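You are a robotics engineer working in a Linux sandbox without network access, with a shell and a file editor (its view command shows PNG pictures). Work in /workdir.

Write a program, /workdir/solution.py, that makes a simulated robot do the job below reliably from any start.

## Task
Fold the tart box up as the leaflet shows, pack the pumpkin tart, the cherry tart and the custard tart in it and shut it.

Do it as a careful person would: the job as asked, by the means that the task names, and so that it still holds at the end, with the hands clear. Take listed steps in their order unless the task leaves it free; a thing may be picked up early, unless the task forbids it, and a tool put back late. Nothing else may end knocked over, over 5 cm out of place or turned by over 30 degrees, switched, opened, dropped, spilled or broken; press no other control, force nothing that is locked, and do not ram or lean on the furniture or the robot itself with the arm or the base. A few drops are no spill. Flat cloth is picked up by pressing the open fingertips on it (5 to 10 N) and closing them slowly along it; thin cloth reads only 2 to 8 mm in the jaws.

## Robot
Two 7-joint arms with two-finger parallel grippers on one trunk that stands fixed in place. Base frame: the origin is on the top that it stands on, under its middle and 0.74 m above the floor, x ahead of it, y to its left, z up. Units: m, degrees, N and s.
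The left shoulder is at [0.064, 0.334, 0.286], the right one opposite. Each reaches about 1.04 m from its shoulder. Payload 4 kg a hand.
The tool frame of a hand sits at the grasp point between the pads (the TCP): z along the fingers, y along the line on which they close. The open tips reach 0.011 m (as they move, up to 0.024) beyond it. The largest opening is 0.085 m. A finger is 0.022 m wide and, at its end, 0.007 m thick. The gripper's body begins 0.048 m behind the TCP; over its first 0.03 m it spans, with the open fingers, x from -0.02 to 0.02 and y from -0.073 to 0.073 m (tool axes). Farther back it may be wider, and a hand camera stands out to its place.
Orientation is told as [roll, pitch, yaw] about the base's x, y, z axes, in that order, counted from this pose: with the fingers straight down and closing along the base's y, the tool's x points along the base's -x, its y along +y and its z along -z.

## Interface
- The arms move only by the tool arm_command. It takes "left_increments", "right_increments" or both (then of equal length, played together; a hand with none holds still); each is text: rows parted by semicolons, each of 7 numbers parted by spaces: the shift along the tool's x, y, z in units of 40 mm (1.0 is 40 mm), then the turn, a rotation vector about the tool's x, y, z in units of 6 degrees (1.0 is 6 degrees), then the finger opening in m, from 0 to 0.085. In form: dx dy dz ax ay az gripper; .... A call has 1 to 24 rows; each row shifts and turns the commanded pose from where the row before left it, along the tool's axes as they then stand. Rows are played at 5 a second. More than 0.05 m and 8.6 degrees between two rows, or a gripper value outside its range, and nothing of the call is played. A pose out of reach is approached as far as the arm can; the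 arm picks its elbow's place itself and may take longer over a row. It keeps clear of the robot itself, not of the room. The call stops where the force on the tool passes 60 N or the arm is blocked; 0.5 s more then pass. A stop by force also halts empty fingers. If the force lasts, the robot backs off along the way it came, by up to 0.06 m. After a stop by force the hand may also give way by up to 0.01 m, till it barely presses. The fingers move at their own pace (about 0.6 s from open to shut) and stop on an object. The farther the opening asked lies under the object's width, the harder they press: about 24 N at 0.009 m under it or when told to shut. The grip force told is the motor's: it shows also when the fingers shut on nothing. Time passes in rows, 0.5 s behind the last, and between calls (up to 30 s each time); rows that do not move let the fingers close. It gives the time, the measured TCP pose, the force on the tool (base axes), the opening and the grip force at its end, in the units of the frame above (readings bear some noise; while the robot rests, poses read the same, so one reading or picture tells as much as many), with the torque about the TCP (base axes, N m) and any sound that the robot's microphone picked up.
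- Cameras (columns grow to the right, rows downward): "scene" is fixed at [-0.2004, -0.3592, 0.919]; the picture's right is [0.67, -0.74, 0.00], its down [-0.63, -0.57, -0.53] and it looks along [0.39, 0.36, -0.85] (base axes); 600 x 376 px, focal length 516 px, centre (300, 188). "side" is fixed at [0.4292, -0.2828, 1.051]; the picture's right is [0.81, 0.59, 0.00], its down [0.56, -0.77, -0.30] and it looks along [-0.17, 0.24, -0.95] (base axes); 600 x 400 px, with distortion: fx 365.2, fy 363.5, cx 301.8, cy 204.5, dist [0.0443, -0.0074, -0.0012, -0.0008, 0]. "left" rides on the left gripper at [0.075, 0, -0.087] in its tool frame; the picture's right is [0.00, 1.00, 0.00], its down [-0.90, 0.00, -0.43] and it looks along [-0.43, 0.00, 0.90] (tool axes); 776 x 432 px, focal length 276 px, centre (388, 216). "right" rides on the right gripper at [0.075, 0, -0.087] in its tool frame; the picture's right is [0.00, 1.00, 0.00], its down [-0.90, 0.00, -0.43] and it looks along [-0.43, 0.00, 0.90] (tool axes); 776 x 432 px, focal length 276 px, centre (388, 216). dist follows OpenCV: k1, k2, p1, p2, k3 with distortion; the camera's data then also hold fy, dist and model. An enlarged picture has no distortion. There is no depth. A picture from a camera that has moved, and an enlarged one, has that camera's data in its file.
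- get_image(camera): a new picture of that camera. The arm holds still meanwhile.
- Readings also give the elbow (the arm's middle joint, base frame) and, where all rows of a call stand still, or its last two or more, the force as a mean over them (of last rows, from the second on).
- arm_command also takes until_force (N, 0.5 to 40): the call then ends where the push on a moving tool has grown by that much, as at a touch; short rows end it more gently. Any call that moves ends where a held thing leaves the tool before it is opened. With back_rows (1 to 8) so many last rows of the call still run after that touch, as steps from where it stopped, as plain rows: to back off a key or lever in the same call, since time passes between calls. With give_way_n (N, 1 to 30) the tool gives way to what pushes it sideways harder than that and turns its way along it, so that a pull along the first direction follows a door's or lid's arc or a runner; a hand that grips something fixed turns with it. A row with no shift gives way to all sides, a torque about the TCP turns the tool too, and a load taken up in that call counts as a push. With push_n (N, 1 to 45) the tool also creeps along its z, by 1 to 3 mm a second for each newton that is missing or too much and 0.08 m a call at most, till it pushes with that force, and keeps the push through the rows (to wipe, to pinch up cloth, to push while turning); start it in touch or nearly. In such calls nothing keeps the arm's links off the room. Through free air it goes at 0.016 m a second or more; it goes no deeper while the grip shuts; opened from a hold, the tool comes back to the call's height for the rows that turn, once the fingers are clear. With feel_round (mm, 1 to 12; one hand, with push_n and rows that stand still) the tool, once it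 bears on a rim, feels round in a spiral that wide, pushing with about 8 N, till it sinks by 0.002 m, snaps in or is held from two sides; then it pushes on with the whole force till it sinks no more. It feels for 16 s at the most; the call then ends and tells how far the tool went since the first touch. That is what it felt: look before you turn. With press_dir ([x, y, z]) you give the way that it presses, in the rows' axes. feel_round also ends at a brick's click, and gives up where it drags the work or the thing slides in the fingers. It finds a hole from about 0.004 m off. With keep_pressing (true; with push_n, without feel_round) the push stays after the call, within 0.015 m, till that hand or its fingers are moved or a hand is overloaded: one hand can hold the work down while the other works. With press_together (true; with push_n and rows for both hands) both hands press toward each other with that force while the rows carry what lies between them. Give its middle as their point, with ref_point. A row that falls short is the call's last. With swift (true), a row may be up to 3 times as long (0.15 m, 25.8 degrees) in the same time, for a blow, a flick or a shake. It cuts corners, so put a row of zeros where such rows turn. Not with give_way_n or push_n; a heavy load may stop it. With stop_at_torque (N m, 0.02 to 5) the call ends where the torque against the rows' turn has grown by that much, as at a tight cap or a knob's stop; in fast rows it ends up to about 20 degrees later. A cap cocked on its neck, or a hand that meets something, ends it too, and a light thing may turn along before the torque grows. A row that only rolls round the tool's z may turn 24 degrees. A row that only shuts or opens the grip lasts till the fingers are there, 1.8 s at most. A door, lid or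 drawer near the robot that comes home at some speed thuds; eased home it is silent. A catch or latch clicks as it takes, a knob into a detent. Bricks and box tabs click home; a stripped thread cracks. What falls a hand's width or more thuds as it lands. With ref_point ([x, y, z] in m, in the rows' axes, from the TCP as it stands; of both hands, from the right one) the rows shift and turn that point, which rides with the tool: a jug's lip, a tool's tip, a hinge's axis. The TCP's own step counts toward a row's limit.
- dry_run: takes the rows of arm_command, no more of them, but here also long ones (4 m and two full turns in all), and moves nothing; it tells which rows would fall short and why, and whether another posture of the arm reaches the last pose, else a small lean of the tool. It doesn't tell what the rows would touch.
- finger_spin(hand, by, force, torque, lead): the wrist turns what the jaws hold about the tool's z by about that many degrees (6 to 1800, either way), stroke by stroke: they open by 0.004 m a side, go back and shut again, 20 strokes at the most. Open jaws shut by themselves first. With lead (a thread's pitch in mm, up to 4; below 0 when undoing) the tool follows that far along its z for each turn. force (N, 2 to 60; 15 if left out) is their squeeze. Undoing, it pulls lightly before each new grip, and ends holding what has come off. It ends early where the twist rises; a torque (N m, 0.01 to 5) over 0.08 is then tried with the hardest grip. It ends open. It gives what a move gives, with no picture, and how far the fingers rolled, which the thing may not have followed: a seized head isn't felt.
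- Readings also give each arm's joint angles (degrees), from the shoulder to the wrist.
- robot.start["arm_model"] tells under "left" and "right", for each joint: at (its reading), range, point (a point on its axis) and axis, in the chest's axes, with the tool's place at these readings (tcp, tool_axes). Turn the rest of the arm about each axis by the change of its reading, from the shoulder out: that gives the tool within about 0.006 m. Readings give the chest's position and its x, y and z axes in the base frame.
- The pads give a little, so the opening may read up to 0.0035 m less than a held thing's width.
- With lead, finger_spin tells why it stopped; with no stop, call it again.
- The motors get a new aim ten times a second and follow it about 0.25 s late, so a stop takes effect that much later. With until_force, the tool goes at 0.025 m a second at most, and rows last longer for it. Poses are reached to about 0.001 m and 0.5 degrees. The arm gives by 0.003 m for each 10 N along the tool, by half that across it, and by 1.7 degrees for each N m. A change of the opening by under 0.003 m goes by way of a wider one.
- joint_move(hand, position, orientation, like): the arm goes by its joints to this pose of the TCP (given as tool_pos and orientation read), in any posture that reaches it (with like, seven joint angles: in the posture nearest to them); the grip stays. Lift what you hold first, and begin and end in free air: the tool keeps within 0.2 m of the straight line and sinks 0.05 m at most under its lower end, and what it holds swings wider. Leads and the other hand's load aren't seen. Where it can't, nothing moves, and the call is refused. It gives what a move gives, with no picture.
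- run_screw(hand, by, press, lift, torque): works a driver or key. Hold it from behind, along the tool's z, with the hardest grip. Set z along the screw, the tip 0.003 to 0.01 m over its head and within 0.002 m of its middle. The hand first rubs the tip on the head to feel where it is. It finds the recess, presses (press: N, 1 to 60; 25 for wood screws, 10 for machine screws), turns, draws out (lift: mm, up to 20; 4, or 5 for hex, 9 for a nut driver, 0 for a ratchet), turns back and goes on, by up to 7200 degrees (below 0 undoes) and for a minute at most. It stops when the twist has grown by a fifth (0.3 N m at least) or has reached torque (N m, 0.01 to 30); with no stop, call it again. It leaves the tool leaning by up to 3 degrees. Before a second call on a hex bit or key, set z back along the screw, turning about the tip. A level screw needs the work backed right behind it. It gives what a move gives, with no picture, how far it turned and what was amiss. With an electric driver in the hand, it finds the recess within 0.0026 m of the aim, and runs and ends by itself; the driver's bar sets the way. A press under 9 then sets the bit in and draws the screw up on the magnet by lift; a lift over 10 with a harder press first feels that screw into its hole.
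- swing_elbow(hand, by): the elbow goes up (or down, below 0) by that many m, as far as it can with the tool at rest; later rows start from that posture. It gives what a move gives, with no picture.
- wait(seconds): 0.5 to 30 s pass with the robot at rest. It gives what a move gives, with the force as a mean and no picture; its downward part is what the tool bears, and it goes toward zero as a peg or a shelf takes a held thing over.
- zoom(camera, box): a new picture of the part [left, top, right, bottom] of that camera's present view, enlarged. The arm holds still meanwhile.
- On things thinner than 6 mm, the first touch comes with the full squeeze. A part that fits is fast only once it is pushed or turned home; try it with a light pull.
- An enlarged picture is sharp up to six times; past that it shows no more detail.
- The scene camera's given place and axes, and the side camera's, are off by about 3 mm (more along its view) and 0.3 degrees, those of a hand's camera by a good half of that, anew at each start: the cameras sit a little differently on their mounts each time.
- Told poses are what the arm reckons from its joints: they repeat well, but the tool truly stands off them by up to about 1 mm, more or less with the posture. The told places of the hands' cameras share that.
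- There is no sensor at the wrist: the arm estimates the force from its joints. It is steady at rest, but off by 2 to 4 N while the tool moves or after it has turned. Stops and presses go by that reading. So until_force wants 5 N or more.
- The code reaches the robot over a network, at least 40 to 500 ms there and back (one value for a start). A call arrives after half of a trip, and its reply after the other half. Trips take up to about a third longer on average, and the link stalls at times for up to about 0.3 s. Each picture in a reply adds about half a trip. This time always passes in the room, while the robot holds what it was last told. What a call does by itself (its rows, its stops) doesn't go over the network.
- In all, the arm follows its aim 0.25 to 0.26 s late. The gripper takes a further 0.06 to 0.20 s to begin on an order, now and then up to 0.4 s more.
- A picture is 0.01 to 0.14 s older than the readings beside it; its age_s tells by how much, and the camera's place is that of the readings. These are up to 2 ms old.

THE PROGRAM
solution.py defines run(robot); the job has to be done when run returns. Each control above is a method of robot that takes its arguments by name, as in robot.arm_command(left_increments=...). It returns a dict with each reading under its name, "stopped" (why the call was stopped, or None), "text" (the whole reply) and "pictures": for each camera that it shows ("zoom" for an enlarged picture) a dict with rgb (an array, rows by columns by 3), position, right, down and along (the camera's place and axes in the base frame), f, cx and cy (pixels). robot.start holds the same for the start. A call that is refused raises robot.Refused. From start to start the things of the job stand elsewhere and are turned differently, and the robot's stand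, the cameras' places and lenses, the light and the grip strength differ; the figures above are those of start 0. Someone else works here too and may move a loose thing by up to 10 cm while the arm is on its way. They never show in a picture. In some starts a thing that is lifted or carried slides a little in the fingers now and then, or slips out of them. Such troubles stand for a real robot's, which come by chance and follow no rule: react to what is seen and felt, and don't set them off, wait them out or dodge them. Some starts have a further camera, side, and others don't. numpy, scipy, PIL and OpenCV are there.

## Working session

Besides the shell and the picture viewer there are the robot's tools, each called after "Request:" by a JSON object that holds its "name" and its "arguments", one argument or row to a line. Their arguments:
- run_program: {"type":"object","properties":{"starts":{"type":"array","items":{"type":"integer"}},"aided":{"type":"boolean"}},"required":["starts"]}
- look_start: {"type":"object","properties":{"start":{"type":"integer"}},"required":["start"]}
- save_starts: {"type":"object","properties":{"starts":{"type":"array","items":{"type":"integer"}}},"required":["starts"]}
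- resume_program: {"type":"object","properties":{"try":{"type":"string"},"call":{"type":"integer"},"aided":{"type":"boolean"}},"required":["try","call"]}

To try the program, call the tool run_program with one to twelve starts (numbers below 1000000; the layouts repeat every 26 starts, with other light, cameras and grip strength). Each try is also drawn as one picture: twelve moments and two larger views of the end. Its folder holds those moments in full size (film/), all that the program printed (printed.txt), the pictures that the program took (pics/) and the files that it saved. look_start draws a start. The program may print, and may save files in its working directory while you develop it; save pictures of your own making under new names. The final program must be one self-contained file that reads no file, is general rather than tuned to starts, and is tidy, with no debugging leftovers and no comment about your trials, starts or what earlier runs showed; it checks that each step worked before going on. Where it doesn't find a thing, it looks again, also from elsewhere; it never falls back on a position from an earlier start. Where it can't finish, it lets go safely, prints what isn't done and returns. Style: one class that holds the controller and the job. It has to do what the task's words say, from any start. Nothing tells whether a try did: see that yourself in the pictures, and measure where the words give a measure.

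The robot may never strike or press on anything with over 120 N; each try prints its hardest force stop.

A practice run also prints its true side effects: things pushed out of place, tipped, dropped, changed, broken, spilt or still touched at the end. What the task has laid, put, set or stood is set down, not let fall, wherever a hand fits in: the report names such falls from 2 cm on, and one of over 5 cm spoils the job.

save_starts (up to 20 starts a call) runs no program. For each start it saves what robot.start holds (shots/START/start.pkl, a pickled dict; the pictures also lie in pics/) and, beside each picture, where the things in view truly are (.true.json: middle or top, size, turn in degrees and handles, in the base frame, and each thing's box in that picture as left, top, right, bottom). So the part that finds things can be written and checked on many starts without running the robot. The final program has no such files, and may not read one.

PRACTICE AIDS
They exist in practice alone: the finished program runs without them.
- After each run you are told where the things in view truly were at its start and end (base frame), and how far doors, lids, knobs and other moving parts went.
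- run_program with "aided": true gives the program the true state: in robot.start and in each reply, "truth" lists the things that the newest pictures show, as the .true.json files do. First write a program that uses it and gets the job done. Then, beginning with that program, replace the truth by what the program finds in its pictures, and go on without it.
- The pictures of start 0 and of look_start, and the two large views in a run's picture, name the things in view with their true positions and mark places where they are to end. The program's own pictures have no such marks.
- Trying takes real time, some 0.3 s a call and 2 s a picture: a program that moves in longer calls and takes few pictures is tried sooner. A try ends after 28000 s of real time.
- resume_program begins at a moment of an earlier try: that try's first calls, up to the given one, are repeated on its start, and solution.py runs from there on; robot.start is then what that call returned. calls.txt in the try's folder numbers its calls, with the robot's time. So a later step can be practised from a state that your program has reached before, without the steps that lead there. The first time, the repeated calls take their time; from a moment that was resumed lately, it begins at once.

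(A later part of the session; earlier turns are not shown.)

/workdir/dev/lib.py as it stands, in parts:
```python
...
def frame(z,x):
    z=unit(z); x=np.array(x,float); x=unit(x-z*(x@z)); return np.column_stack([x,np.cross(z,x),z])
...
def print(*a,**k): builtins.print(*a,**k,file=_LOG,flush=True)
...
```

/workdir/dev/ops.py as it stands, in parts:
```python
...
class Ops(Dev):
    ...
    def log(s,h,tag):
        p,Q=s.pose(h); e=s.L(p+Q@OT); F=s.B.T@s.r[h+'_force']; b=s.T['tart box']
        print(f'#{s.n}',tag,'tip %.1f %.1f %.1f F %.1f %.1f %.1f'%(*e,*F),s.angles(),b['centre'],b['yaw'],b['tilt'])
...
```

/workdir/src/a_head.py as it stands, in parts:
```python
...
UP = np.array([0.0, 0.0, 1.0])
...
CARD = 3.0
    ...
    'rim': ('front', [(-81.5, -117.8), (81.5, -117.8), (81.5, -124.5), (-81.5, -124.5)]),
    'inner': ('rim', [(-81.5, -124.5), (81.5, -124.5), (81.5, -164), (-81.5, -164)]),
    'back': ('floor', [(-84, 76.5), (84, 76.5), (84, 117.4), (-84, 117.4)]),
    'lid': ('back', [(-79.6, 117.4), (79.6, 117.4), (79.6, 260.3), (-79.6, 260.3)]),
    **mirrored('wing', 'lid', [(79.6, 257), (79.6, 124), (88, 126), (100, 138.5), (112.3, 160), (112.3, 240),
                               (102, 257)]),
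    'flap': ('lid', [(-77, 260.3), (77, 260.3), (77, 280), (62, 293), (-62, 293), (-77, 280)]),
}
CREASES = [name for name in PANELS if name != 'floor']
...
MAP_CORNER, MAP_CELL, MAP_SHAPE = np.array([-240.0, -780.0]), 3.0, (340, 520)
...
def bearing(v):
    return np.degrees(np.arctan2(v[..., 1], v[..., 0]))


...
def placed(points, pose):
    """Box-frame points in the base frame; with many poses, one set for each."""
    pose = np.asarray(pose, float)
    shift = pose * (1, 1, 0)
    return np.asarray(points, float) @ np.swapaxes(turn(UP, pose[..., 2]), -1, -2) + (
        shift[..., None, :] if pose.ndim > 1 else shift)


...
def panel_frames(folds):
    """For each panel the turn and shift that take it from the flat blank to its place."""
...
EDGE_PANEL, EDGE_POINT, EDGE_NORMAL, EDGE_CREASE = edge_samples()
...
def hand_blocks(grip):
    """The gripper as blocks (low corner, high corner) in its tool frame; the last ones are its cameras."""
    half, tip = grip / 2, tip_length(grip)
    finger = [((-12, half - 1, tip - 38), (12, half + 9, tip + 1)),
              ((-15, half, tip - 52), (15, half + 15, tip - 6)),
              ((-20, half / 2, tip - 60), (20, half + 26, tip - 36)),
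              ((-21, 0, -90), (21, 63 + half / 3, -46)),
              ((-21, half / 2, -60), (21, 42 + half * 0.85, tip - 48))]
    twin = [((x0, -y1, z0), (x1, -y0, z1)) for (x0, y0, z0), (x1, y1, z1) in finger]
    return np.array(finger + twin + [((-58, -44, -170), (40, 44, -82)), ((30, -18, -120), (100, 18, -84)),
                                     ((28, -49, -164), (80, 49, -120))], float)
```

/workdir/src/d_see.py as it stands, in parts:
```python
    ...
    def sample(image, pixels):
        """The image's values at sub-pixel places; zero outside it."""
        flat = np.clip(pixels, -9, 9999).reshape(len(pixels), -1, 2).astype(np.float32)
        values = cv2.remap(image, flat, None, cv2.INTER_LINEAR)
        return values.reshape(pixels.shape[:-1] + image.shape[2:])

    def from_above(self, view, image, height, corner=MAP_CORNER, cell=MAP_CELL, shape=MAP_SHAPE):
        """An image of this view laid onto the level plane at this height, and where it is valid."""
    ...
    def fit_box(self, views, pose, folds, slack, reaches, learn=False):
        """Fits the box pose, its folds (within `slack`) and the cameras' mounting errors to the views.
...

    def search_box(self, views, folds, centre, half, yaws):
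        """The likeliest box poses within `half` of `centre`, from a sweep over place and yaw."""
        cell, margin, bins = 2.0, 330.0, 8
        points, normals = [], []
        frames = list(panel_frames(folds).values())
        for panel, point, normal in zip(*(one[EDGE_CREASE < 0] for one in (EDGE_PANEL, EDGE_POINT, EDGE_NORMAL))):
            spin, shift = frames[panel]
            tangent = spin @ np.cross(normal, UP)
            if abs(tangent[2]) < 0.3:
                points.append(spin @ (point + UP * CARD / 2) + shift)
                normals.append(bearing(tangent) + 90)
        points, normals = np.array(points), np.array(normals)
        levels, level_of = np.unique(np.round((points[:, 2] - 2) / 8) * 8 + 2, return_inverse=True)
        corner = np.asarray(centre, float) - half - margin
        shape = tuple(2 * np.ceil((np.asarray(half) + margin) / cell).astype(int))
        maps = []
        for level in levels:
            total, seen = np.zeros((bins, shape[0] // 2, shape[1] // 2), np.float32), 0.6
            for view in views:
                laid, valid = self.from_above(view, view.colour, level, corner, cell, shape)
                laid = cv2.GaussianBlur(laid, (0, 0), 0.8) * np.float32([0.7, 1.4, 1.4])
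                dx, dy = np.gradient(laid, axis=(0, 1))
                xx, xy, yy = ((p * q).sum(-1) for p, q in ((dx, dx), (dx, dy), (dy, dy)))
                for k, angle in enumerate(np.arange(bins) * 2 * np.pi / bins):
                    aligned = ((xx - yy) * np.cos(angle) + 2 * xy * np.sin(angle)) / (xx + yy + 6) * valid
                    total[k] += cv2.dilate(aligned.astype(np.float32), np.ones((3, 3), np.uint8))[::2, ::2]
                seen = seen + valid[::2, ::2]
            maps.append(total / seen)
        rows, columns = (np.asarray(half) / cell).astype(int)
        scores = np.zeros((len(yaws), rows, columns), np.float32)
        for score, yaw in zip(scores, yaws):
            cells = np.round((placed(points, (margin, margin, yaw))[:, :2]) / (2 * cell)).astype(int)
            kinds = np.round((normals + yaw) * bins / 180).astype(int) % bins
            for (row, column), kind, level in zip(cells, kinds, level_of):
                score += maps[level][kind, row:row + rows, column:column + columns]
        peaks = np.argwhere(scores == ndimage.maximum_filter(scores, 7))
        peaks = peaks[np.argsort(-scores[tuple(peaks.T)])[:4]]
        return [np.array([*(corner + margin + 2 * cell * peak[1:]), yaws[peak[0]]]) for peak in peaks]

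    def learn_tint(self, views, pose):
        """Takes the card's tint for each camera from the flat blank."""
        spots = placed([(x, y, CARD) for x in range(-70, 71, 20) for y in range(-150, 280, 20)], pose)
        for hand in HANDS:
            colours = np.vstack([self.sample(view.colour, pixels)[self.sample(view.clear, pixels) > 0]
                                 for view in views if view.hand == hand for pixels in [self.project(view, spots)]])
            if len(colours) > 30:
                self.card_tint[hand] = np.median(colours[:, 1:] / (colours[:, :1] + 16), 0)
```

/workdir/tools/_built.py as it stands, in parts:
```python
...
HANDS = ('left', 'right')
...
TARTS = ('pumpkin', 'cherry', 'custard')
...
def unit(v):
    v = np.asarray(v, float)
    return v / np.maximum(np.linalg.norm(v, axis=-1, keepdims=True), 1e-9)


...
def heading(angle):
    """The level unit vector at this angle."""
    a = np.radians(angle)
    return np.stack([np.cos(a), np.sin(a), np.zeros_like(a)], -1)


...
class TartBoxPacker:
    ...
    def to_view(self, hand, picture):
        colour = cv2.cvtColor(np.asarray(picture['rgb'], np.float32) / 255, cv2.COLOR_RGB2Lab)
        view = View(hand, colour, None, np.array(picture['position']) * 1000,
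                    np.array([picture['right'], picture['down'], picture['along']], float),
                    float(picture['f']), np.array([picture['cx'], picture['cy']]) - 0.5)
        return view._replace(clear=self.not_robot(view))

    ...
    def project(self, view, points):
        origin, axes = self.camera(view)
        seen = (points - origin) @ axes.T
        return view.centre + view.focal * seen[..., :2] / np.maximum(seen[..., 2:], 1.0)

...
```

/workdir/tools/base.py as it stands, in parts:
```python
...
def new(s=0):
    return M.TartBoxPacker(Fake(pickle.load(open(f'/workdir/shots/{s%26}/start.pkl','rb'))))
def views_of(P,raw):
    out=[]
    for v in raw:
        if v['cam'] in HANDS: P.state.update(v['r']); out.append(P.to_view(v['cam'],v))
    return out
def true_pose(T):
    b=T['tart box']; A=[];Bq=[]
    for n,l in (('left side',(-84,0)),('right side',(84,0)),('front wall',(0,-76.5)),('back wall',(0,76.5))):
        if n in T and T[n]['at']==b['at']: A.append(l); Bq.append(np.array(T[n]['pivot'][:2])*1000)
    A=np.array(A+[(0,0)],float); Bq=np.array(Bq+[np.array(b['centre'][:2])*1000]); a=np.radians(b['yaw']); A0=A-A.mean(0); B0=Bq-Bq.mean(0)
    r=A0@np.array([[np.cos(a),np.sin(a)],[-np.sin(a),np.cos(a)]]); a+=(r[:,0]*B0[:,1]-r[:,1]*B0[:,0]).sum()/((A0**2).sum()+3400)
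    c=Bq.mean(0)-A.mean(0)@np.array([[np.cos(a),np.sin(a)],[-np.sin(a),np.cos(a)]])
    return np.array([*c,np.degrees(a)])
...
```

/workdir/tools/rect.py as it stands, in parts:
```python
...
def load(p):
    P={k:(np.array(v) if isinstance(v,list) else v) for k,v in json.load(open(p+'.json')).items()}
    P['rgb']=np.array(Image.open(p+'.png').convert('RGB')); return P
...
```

View /workdir/pics/m.png

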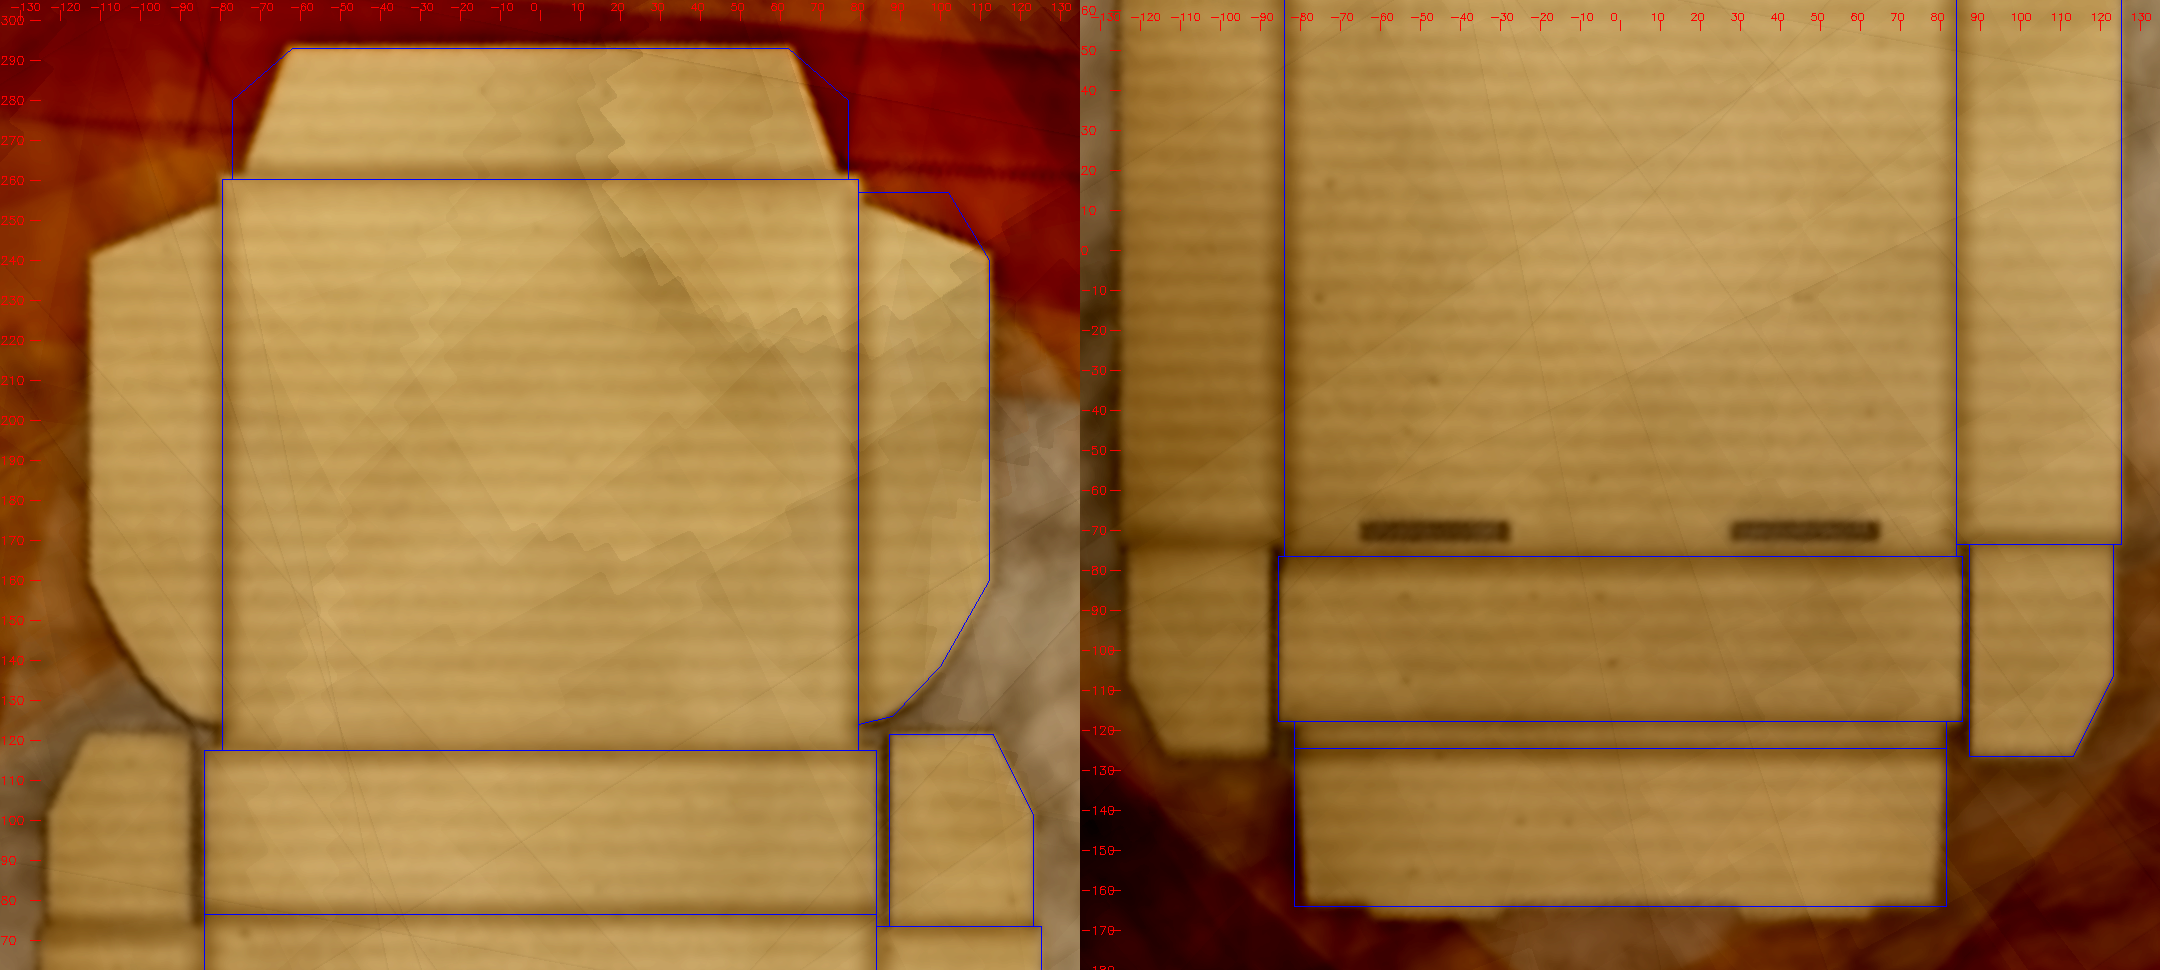

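```bash
cd /workdir; python3 - <<'E'
s=open('src/a_head.py').read()
s=s.replace("[(-81.5, -124.5), (81.5, -124.5), (81.5, -164), (-81.5, -164)]","[(-81.5, -124.5), (81.5, -124.5), (78.5, -164), (-78.5, -164)]")
s=s.replace('''[(79.6, 257), (79.6, 124), (88, 126), (100, 138.5), (112.3, 160), (112.3, 240),
                               (102, 257)]''','''[(79.6, 255), (79.6, 124), (88, 125.7), (100, 138), (112.3, 159), (112.3, 241.5)]''')
s=s.replace("[(-77, 260.3), (77, 260.3), (77, 280), (62, 293), (-62, 293), (-77, 280)]","[(-74.8, 260.3), (74.8, 260.3), (62.7, 293.4), (-62.7, 293.4)]")
a=s.index("    finger = [((-12"); b=s.index("    twin = ")
s=s[:a]+'''    finger = [((-11.5, half, tip - 38), (11.5, half + 8, tip)),
              ((-13, half, tip - 50), (13, half + 14, tip - 8)),
              ((-19, half * 0.75, tip - 56), (19, half + 22, tip - 38)),
              ((-20, 0, -90), (20, 58 + half / 3, -53)),
              ((-19, half * 0.55, -60), (19, 36 + half * 0.9, tip - 52))]
'''+s[b:]
s=s.replace("((-58, -44, -170), (40, 44, -82))","((-58, -44, -170), (38, 44, -84))")
open('src/a_head.py','w').write(s)
s=open('src/d_see.py').read()
a=s.index('    def search_box'); b=s.index('    def learn_tint')
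s=s[:a]+'''    def search_box(self, views, folds, centre, half, yaws):
        """The likeliest poses of the box, folded like this, within `half` of `centre`."""
        cut = EDGE_CREASE < 0
        frames = list(panel_frames(folds).values())
        spin, shift = (np.array([frame[i] for frame in frames])[EDGE_PANEL[cut]] for i in (0, 1))
        points = np.einsum('nij,nj->ni', spin, EDGE_POINT[cut] + UP * CARD / 2) + shift
        tangents = np.einsum('nij,nj->ni', spin, np.cross(EDGE_NORMAL[cut], UP))
        level = np.abs(tangents[:, 2]) < 0.3
        return self.sweep(views, points[level], bearing(tangents[level]) + 90, centre, half, yaws)

    def sweep(self, views, points, normals, centre, half, yaws):
        """The poses at which a shape's level edges (points, bearings of their normals) show best."""
        cell, bins = 2.0, 8
        margin = np.linalg.norm(points[:, :2], axis=1).max() + 10
        levels, level_of = np.unique(np.round((points[:, 2] - 2) / 8) * 8 + 2, return_inverse=True)
        corner = np.asarray(centre, float) - half - margin
        shape = tuple(2 * np.ceil((np.asarray(half) + margin) / cell).astype(int))
        maps = []
        for level in levels:
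            total, seen = np.zeros((bins, shape[0] // 2, shape[1] // 2), np.float32), 0.6
            for view in views:
                laid, valid = self.from_above(view, view.colour, level, corner, cell, shape)
                laid = cv2.GaussianBlur(laid, (0, 0), 0.8) * np.float32([0.7, 1.4, 1.4])
                dx, dy = np.gradient(laid, axis=(0, 1))
                xx, xy, yy = ((p * q).sum(-1) for p, q in ((dx, dx), (dx, dy), (dy, dy)))
                for k, angle in enumerate(np.arange(bins) * 2 * np.pi / bins):
                    aligned = ((xx - yy) * np.cos(angle) + 2 * xy * np.sin(angle)) / (xx + yy + 6) * valid
                    total[k] += cv2.dilate(aligned.astype(np.float32), np.ones((3, 3), np.uint8))[::2, ::2]
                seen = seen + valid[::2, ::2]
            maps.append(total / seen)
        rows, columns = (np.asarray(half) / cell).astype(int)
        scores = np.zeros((len(yaws), rows, columns), np.float32)
        for score, yaw in zip(scores, yaws):
            cells = np.round((placed(points, (margin, margin, yaw))[:, :2]) / (2 * cell)).astype(int)
            kinds = np.round((normals + yaw) * bins / 180).astype(int) % bins
            for (row, column), kind, level in zip(cells, kinds, level_of):
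                score += maps[level][kind, row:row + rows, column:column + columns]
        peaks = np.argwhere(scores == ndimage.maximum_filter(scores, 7))
        peaks = peaks[np.argsort(-scores[tuple(peaks.T)])[:4]]
        return [np.array([*(corner + margin + 2 * cell * peak[1:]), yaws[peak[0]]]) for peak in peaks]

'''+s[b:]
s+='''    # ================================================================ seeing the room and the tarts

    def agreement_at(self, views, height, corner=MAP_CORNER, cell=MAP_CELL, shape=MAP_SHAPE):
        """How well the views' textures agree on a level plane: high where a surface truly lies there."""
        textures, seen = [], 0
        for view in views:
            laid, valid = self.from_above(view, np.log(cv2.GaussianBlur(view.colour[..., 0], (0, 0), 0.9) + 10),
                                          height, corner, cell, shape)
            valid = cv2.erode(valid, np.ones((5, 5), np.uint8))
            fine = laid - cv2.GaussianBlur(laid, (0, 0), 2.5)
            textures.append(valid * fine / np.sqrt(cv2.blur(fine * fine, (7, 7)) + 0.005 ** 2))
            seen = seen + valid
        pairs = sum(textures) ** 2 - sum(one * one for one in textures)
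        return cv2.blur(pairs, (9, 9)) / (cv2.blur(seen * (seen - 1), (9, 9)) + 0.8)

'''
open('src/d_see.py','w').write(s)
E
cd tools; cat > t_map.py <<'E'
from base import *
rows=[];tt=[]
for s in (0,1,4,5,7,8,19,22,25):
    D=pickle.load(open(f'/workdir/runs/045_start{s}/survey.pkl','rb')); P=new(s); V=views_of(P,D['views'])
    folds={n:0. for n in CREASES}; slack={n:.3 for n in CREASES}; tp=true_pose(D['T']); P.learn_tint(V,tp)
    r=P.fit_box(V,tp,folds,slack,(4,3,2,2,1.5),True); print(s,r[0]-tp,r[2:])
    tb=P.agreement_at(V,0)
    fc,fcell,fs=np.array([-1200,-1600.]),8.,(400,400)
    fl=np.max([P.agreement_at(V,z,fc,fcell,fs) for z in (-740,)],0); fl=cv2.GaussianBlur(fl,(0,0),4)
    g=np.dstack([*(MAP_CORNER[:,None,None]+MAP_CELL*np.indices(MAP_SHAPE)),np.zeros(MAP_SHAPE)]); op=np.zeros(MAP_SHAPE)
    for v in V:
        q=v.origin+(g-v.origin)*(v.origin[2]+740)/v.origin[2]; valid=P.from_above(v,v.clear,0)[1]
        op=np.maximum(op,valid*P.sample(fl,((q[...,:2]-fc)/fcell)[...,::-1]))
    L=[P.from_above(v,v.colour,0) for v in V]; m=sum(a*k[...,None] for a,k in L)/(sum(k for a,k in L)[...,None]+1e-3)
    im=cv2.cvtColor(m.astype(np.float32),cv2.COLOR_Lab2RGB)*255
    o=np.dstack([0*tb,np.clip(tb*400,0,255)*(tb>.2),np.clip(op*500,0,255)*(op>.15)])
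    rows.append(np.vstack([im[::-1,::-1],o[::-1,::-1]]).astype(np.uint8))
    c=np.array(D['T']['cherry tart']['centre'][:2])*1000
    vs=sorted(V,key=lambda v:-P.from_above(v,v.clear,28,c-120,1.,(240,240))[1].sum())[:2]
    tt.append(np.vstack([cv2.cvtColor(P.from_above(v,v.colour,28,c-130,1.25,(208,208))[0],cv2.COLOR_Lab2RGB)*255 for v in vs]).astype(np.uint8))
rows.append(rows[0]*0)
im=Image.fromarray(np.vstack([np.hstack(rows[:5]),np.hstack(rows[5:])])); im=im.resize((1872,979)); Image.fromarray(np.vstack([np.array(im),np.hstack(tt)])).save('/workdir/pics/m.png')
E
python3 t_map.py
```

```text
0 [ 0.83 -0.63 -0.13] (np.float64(0.9173976608187134), np.float64(0.6039957734702723))
1 [-0.86 -0.12  0.12] (np.float64(0.9573742540494459), np.float64(0.6710911462865798))
4 [-1.16  0.74 -0.16] (np.float64(0.9652945924132365), np.float64(0.6190005441265827))
5 [-0.15  0.73  0.1 ] (np.float64(0.9681528662420382), np.float64(0.48986116855483863))
7 [-0.9   0.03  0.03] (np.float64(0.984179850124896), np.float64(0.6360624188185064))
8 [-0.85 -0.14  0.44] (np.float64(0.962877030162413), np.float64(0.6237378575869765))
19 [-0.03  0.57 -0.11] (np.float64(0.9298107255520505), np.float64(0.6425721379885185))
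22 [-0.77  0.59  0.01] (np.float64(0.8934426229508197), np.float64(0.7244238696550365))
25 [-0.65  0.35 -0.17] (np.float64(0.974341661039838), np.float64(0.5605568351874219))
```

View /workdir/pics/m.png

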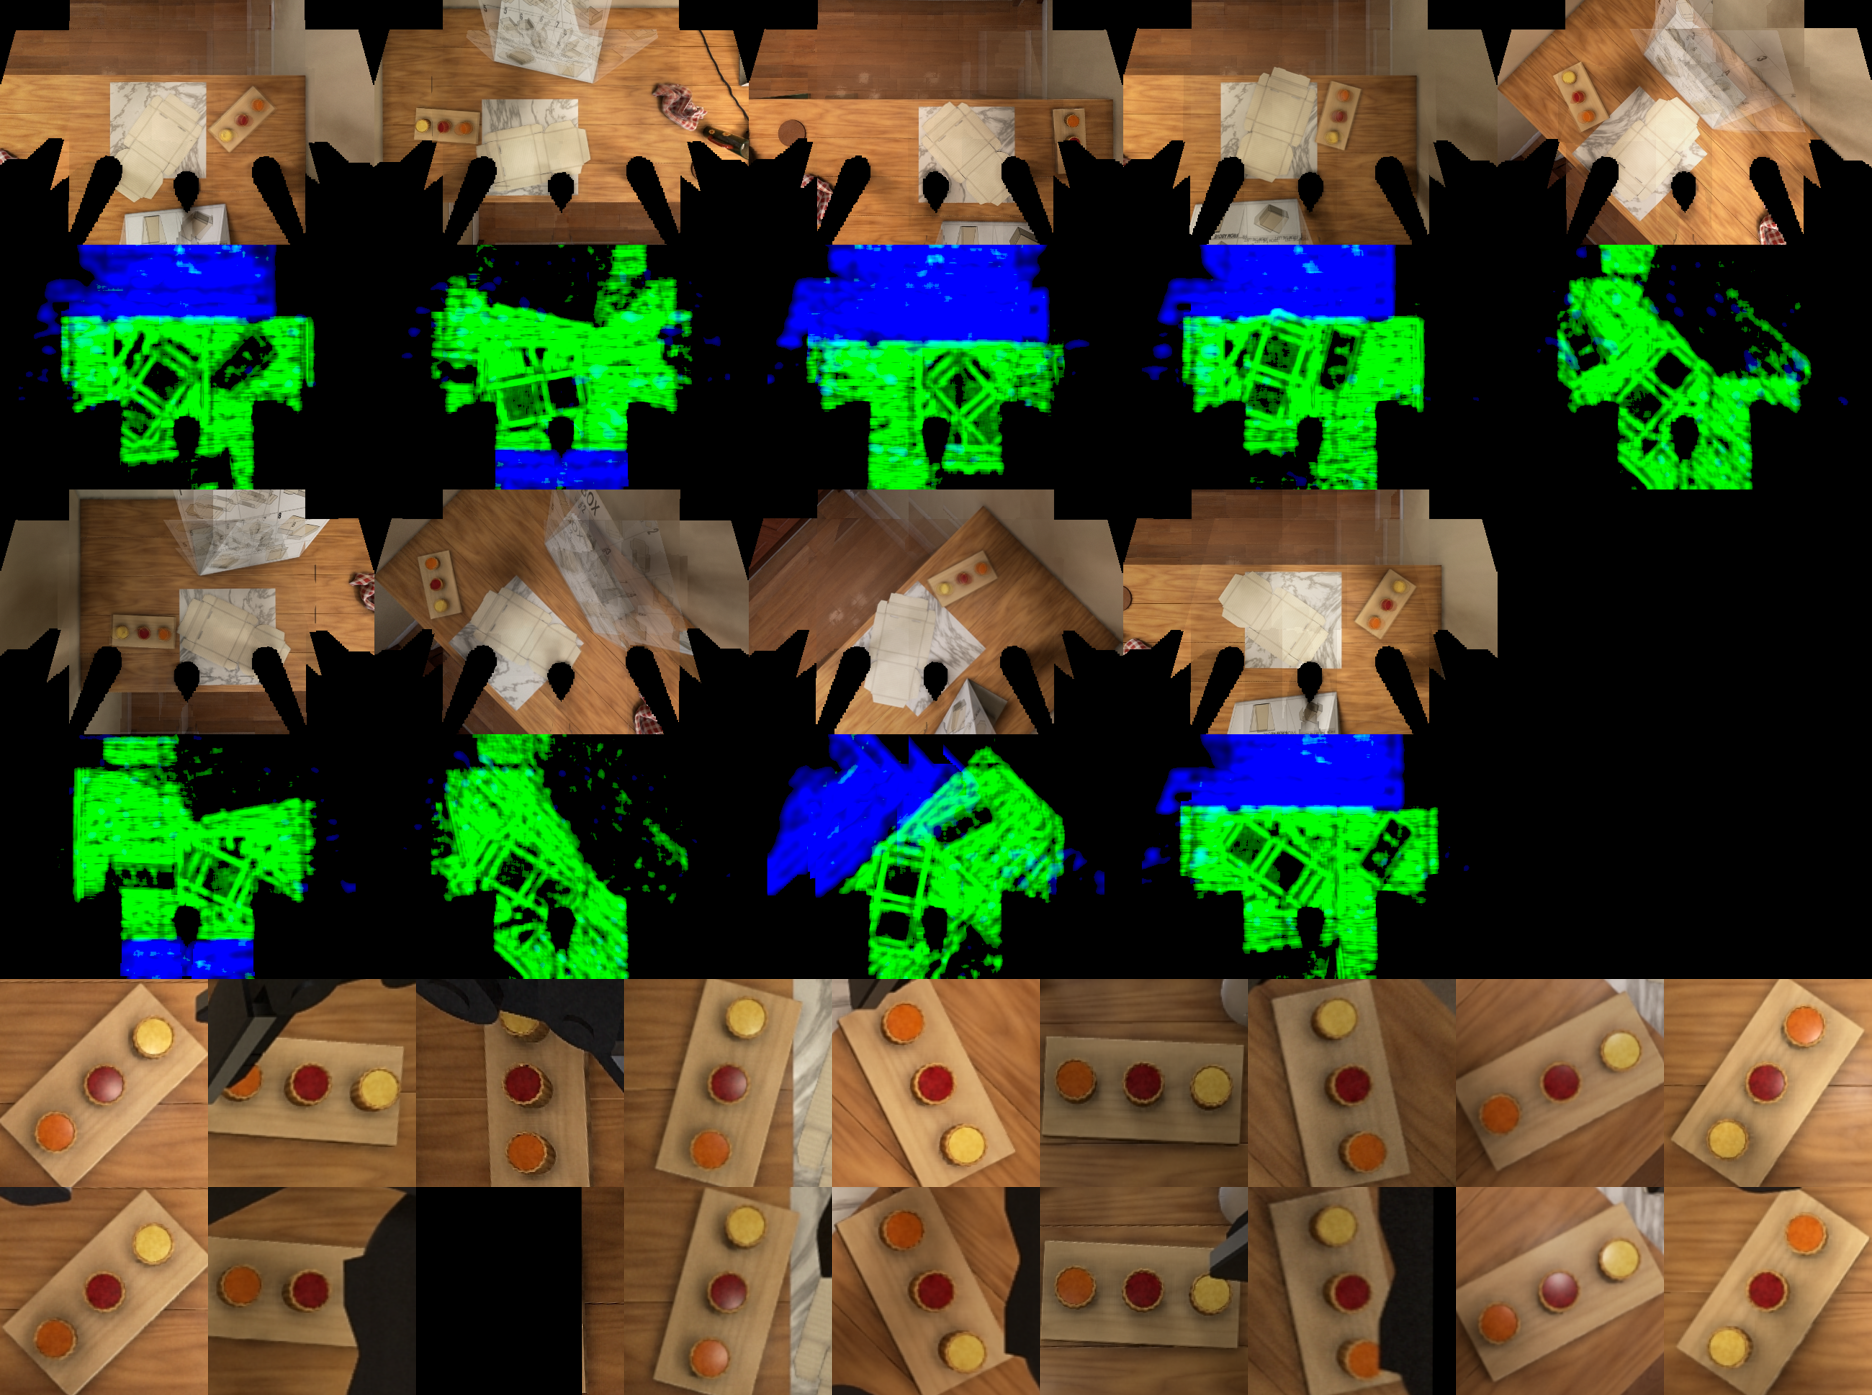

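```bash
cd /workdir/tools; cat > t_tart.py <<'E'
from base import *
import json
st={n:[] for n in TARTS}; prof={n:[] for n in TARTS}; wood=[]; pics=[]
def add(P,v,T):
    for n in TARTS:
        if n+' tart' not in T: continue
        c=np.array(T[n+' tart']['centre'])*1000; c[2]=27
        pts=c+np.arange(0,40)[:,None,None]*heading(np.arange(0,360,10.))[None]; px=P.project(v,pts)
        if P.sample(v.clear,px).min()==0: continue
        col=P.sample(v.colour,px); m=np.median(col[8:17].reshape(-1,3),0); st[n].append([m[0],np.degrees(np.arctan2(m[2],m[1])),np.hypot(m[1],m[2])/(m[0]+16)])
        if v.origin[2]<380 and unit(c-v.origin)[2]<-.9 and len(pics)<18: pics.append(cv2.cvtColor(P.from_above(v,v.colour,27,c[:2]-40,.4,(200,200))[0],cv2.COLOR_Lab2RGB)*255)
        if unit(c-v.origin)[2]<-.93: prof[n].append(col.mean(1))
for s in (0,1,4,5,7,8,19,22,25):
    D=pickle.load(open(f'/workdir/runs/045_start{s}/survey.pkl','rb')); P=new(s)
    for v in views_of(P,D['views']): add(P,v,D['T'])
for s in range(26):
    P=new(s); T={t['name']:t for f in glob.glob(f'/workdir/shots/{s}/pics/*.true.json') for t in json.load(open(f))['things']}
    for h in HANDS: add(P,P.to_view(h,P.robot.start['pictures'][h]),T)
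for n in TARTS:
    print(n,len(st[n]),np.percentile(st[n],[0,5,50,95,100],axis=0).T); print(np.mean(prof[n],0)[14:36].T.round(0))
pics+= [pics[0]*0]*(18-len(pics)); Image.fromarray(np.vstack([np.hstack(pics[:9]),np.hstack(pics[9:])]).astype(np.uint8)).save('/workdir/pics/m.png')
E
python3 t_tart.py
```

```text
pumpkin 42 [[30.1  33.95 43.22 58.28 60.61]
 [50.09 52.44 54.28 55.94 56.18]
 [ 0.68  0.79  1.    1.04  1.08]]
[[45. 45. 45. 45. 44. 44. 44. 43. 41. 42. 44. 45. 44. 43. 43. 43. 44. 45. 46. 47. 48. 48.]
 [32. 32. 32. 31. 31. 30. 28. 26. 23. 19. 16. 14. 12. 10.  9.  8.  8.  8.  8.  8.  8.  8.]
 [44. 44. 44. 43. 43. 42. 41. 40. 38. 36. 35. 33. 31. 28. 26. 25. 24. 24. 24. 24. 25. 25.]]
cherry 40 [[13.79 16.2  24.56 49.83 56.04]
 [24.6  28.53 32.82 35.08 35.69]
 [ 0.41  0.45  1.13  1.23  1.28]]
[[32. 32. 32. 31. 31. 31. 32. 33. 36. 41. 45. 47. 47. 46. 45. 46. 47. 48. 49. 50. 51. 52.]
 [32. 32. 32. 32. 32. 30. 28. 25. 22. 18. 15. 13. 12. 11. 10.  9.  8.  8.  8.  8.  8.  8.]
 [20. 20. 20. 21. 21. 22. 23. 25. 28. 30. 32. 32. 31. 29. 27. 25. 25. 25. 25. 25. 25. 26.]]
custard 31 [[47.1  49.61 68.46 82.57 95.54]
 [78.94 79.46 85.34 89.28 99.64]
 [ 0.45  0.56  0.62  0.67  0.67]]
[[68. 68. 68. 68. 68. 67. 65. 61. 57. 53. 50. 49. 48. 47. 47. 46. 47. 48. 49. 50. 52. 53.]
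 [ 3.  3.  3.  3.  3.  3.  4.  6.  8.  9. 11. 11. 10. 10.  9.  8.  8.  8.  8.  8.  8.  8.]
 [48. 48. 48. 48. 47. 47. 46. 44. 42. 40. 37. 35. 32. 29. 27. 25. 25. 24. 25. 25. 25. 26.]]
```

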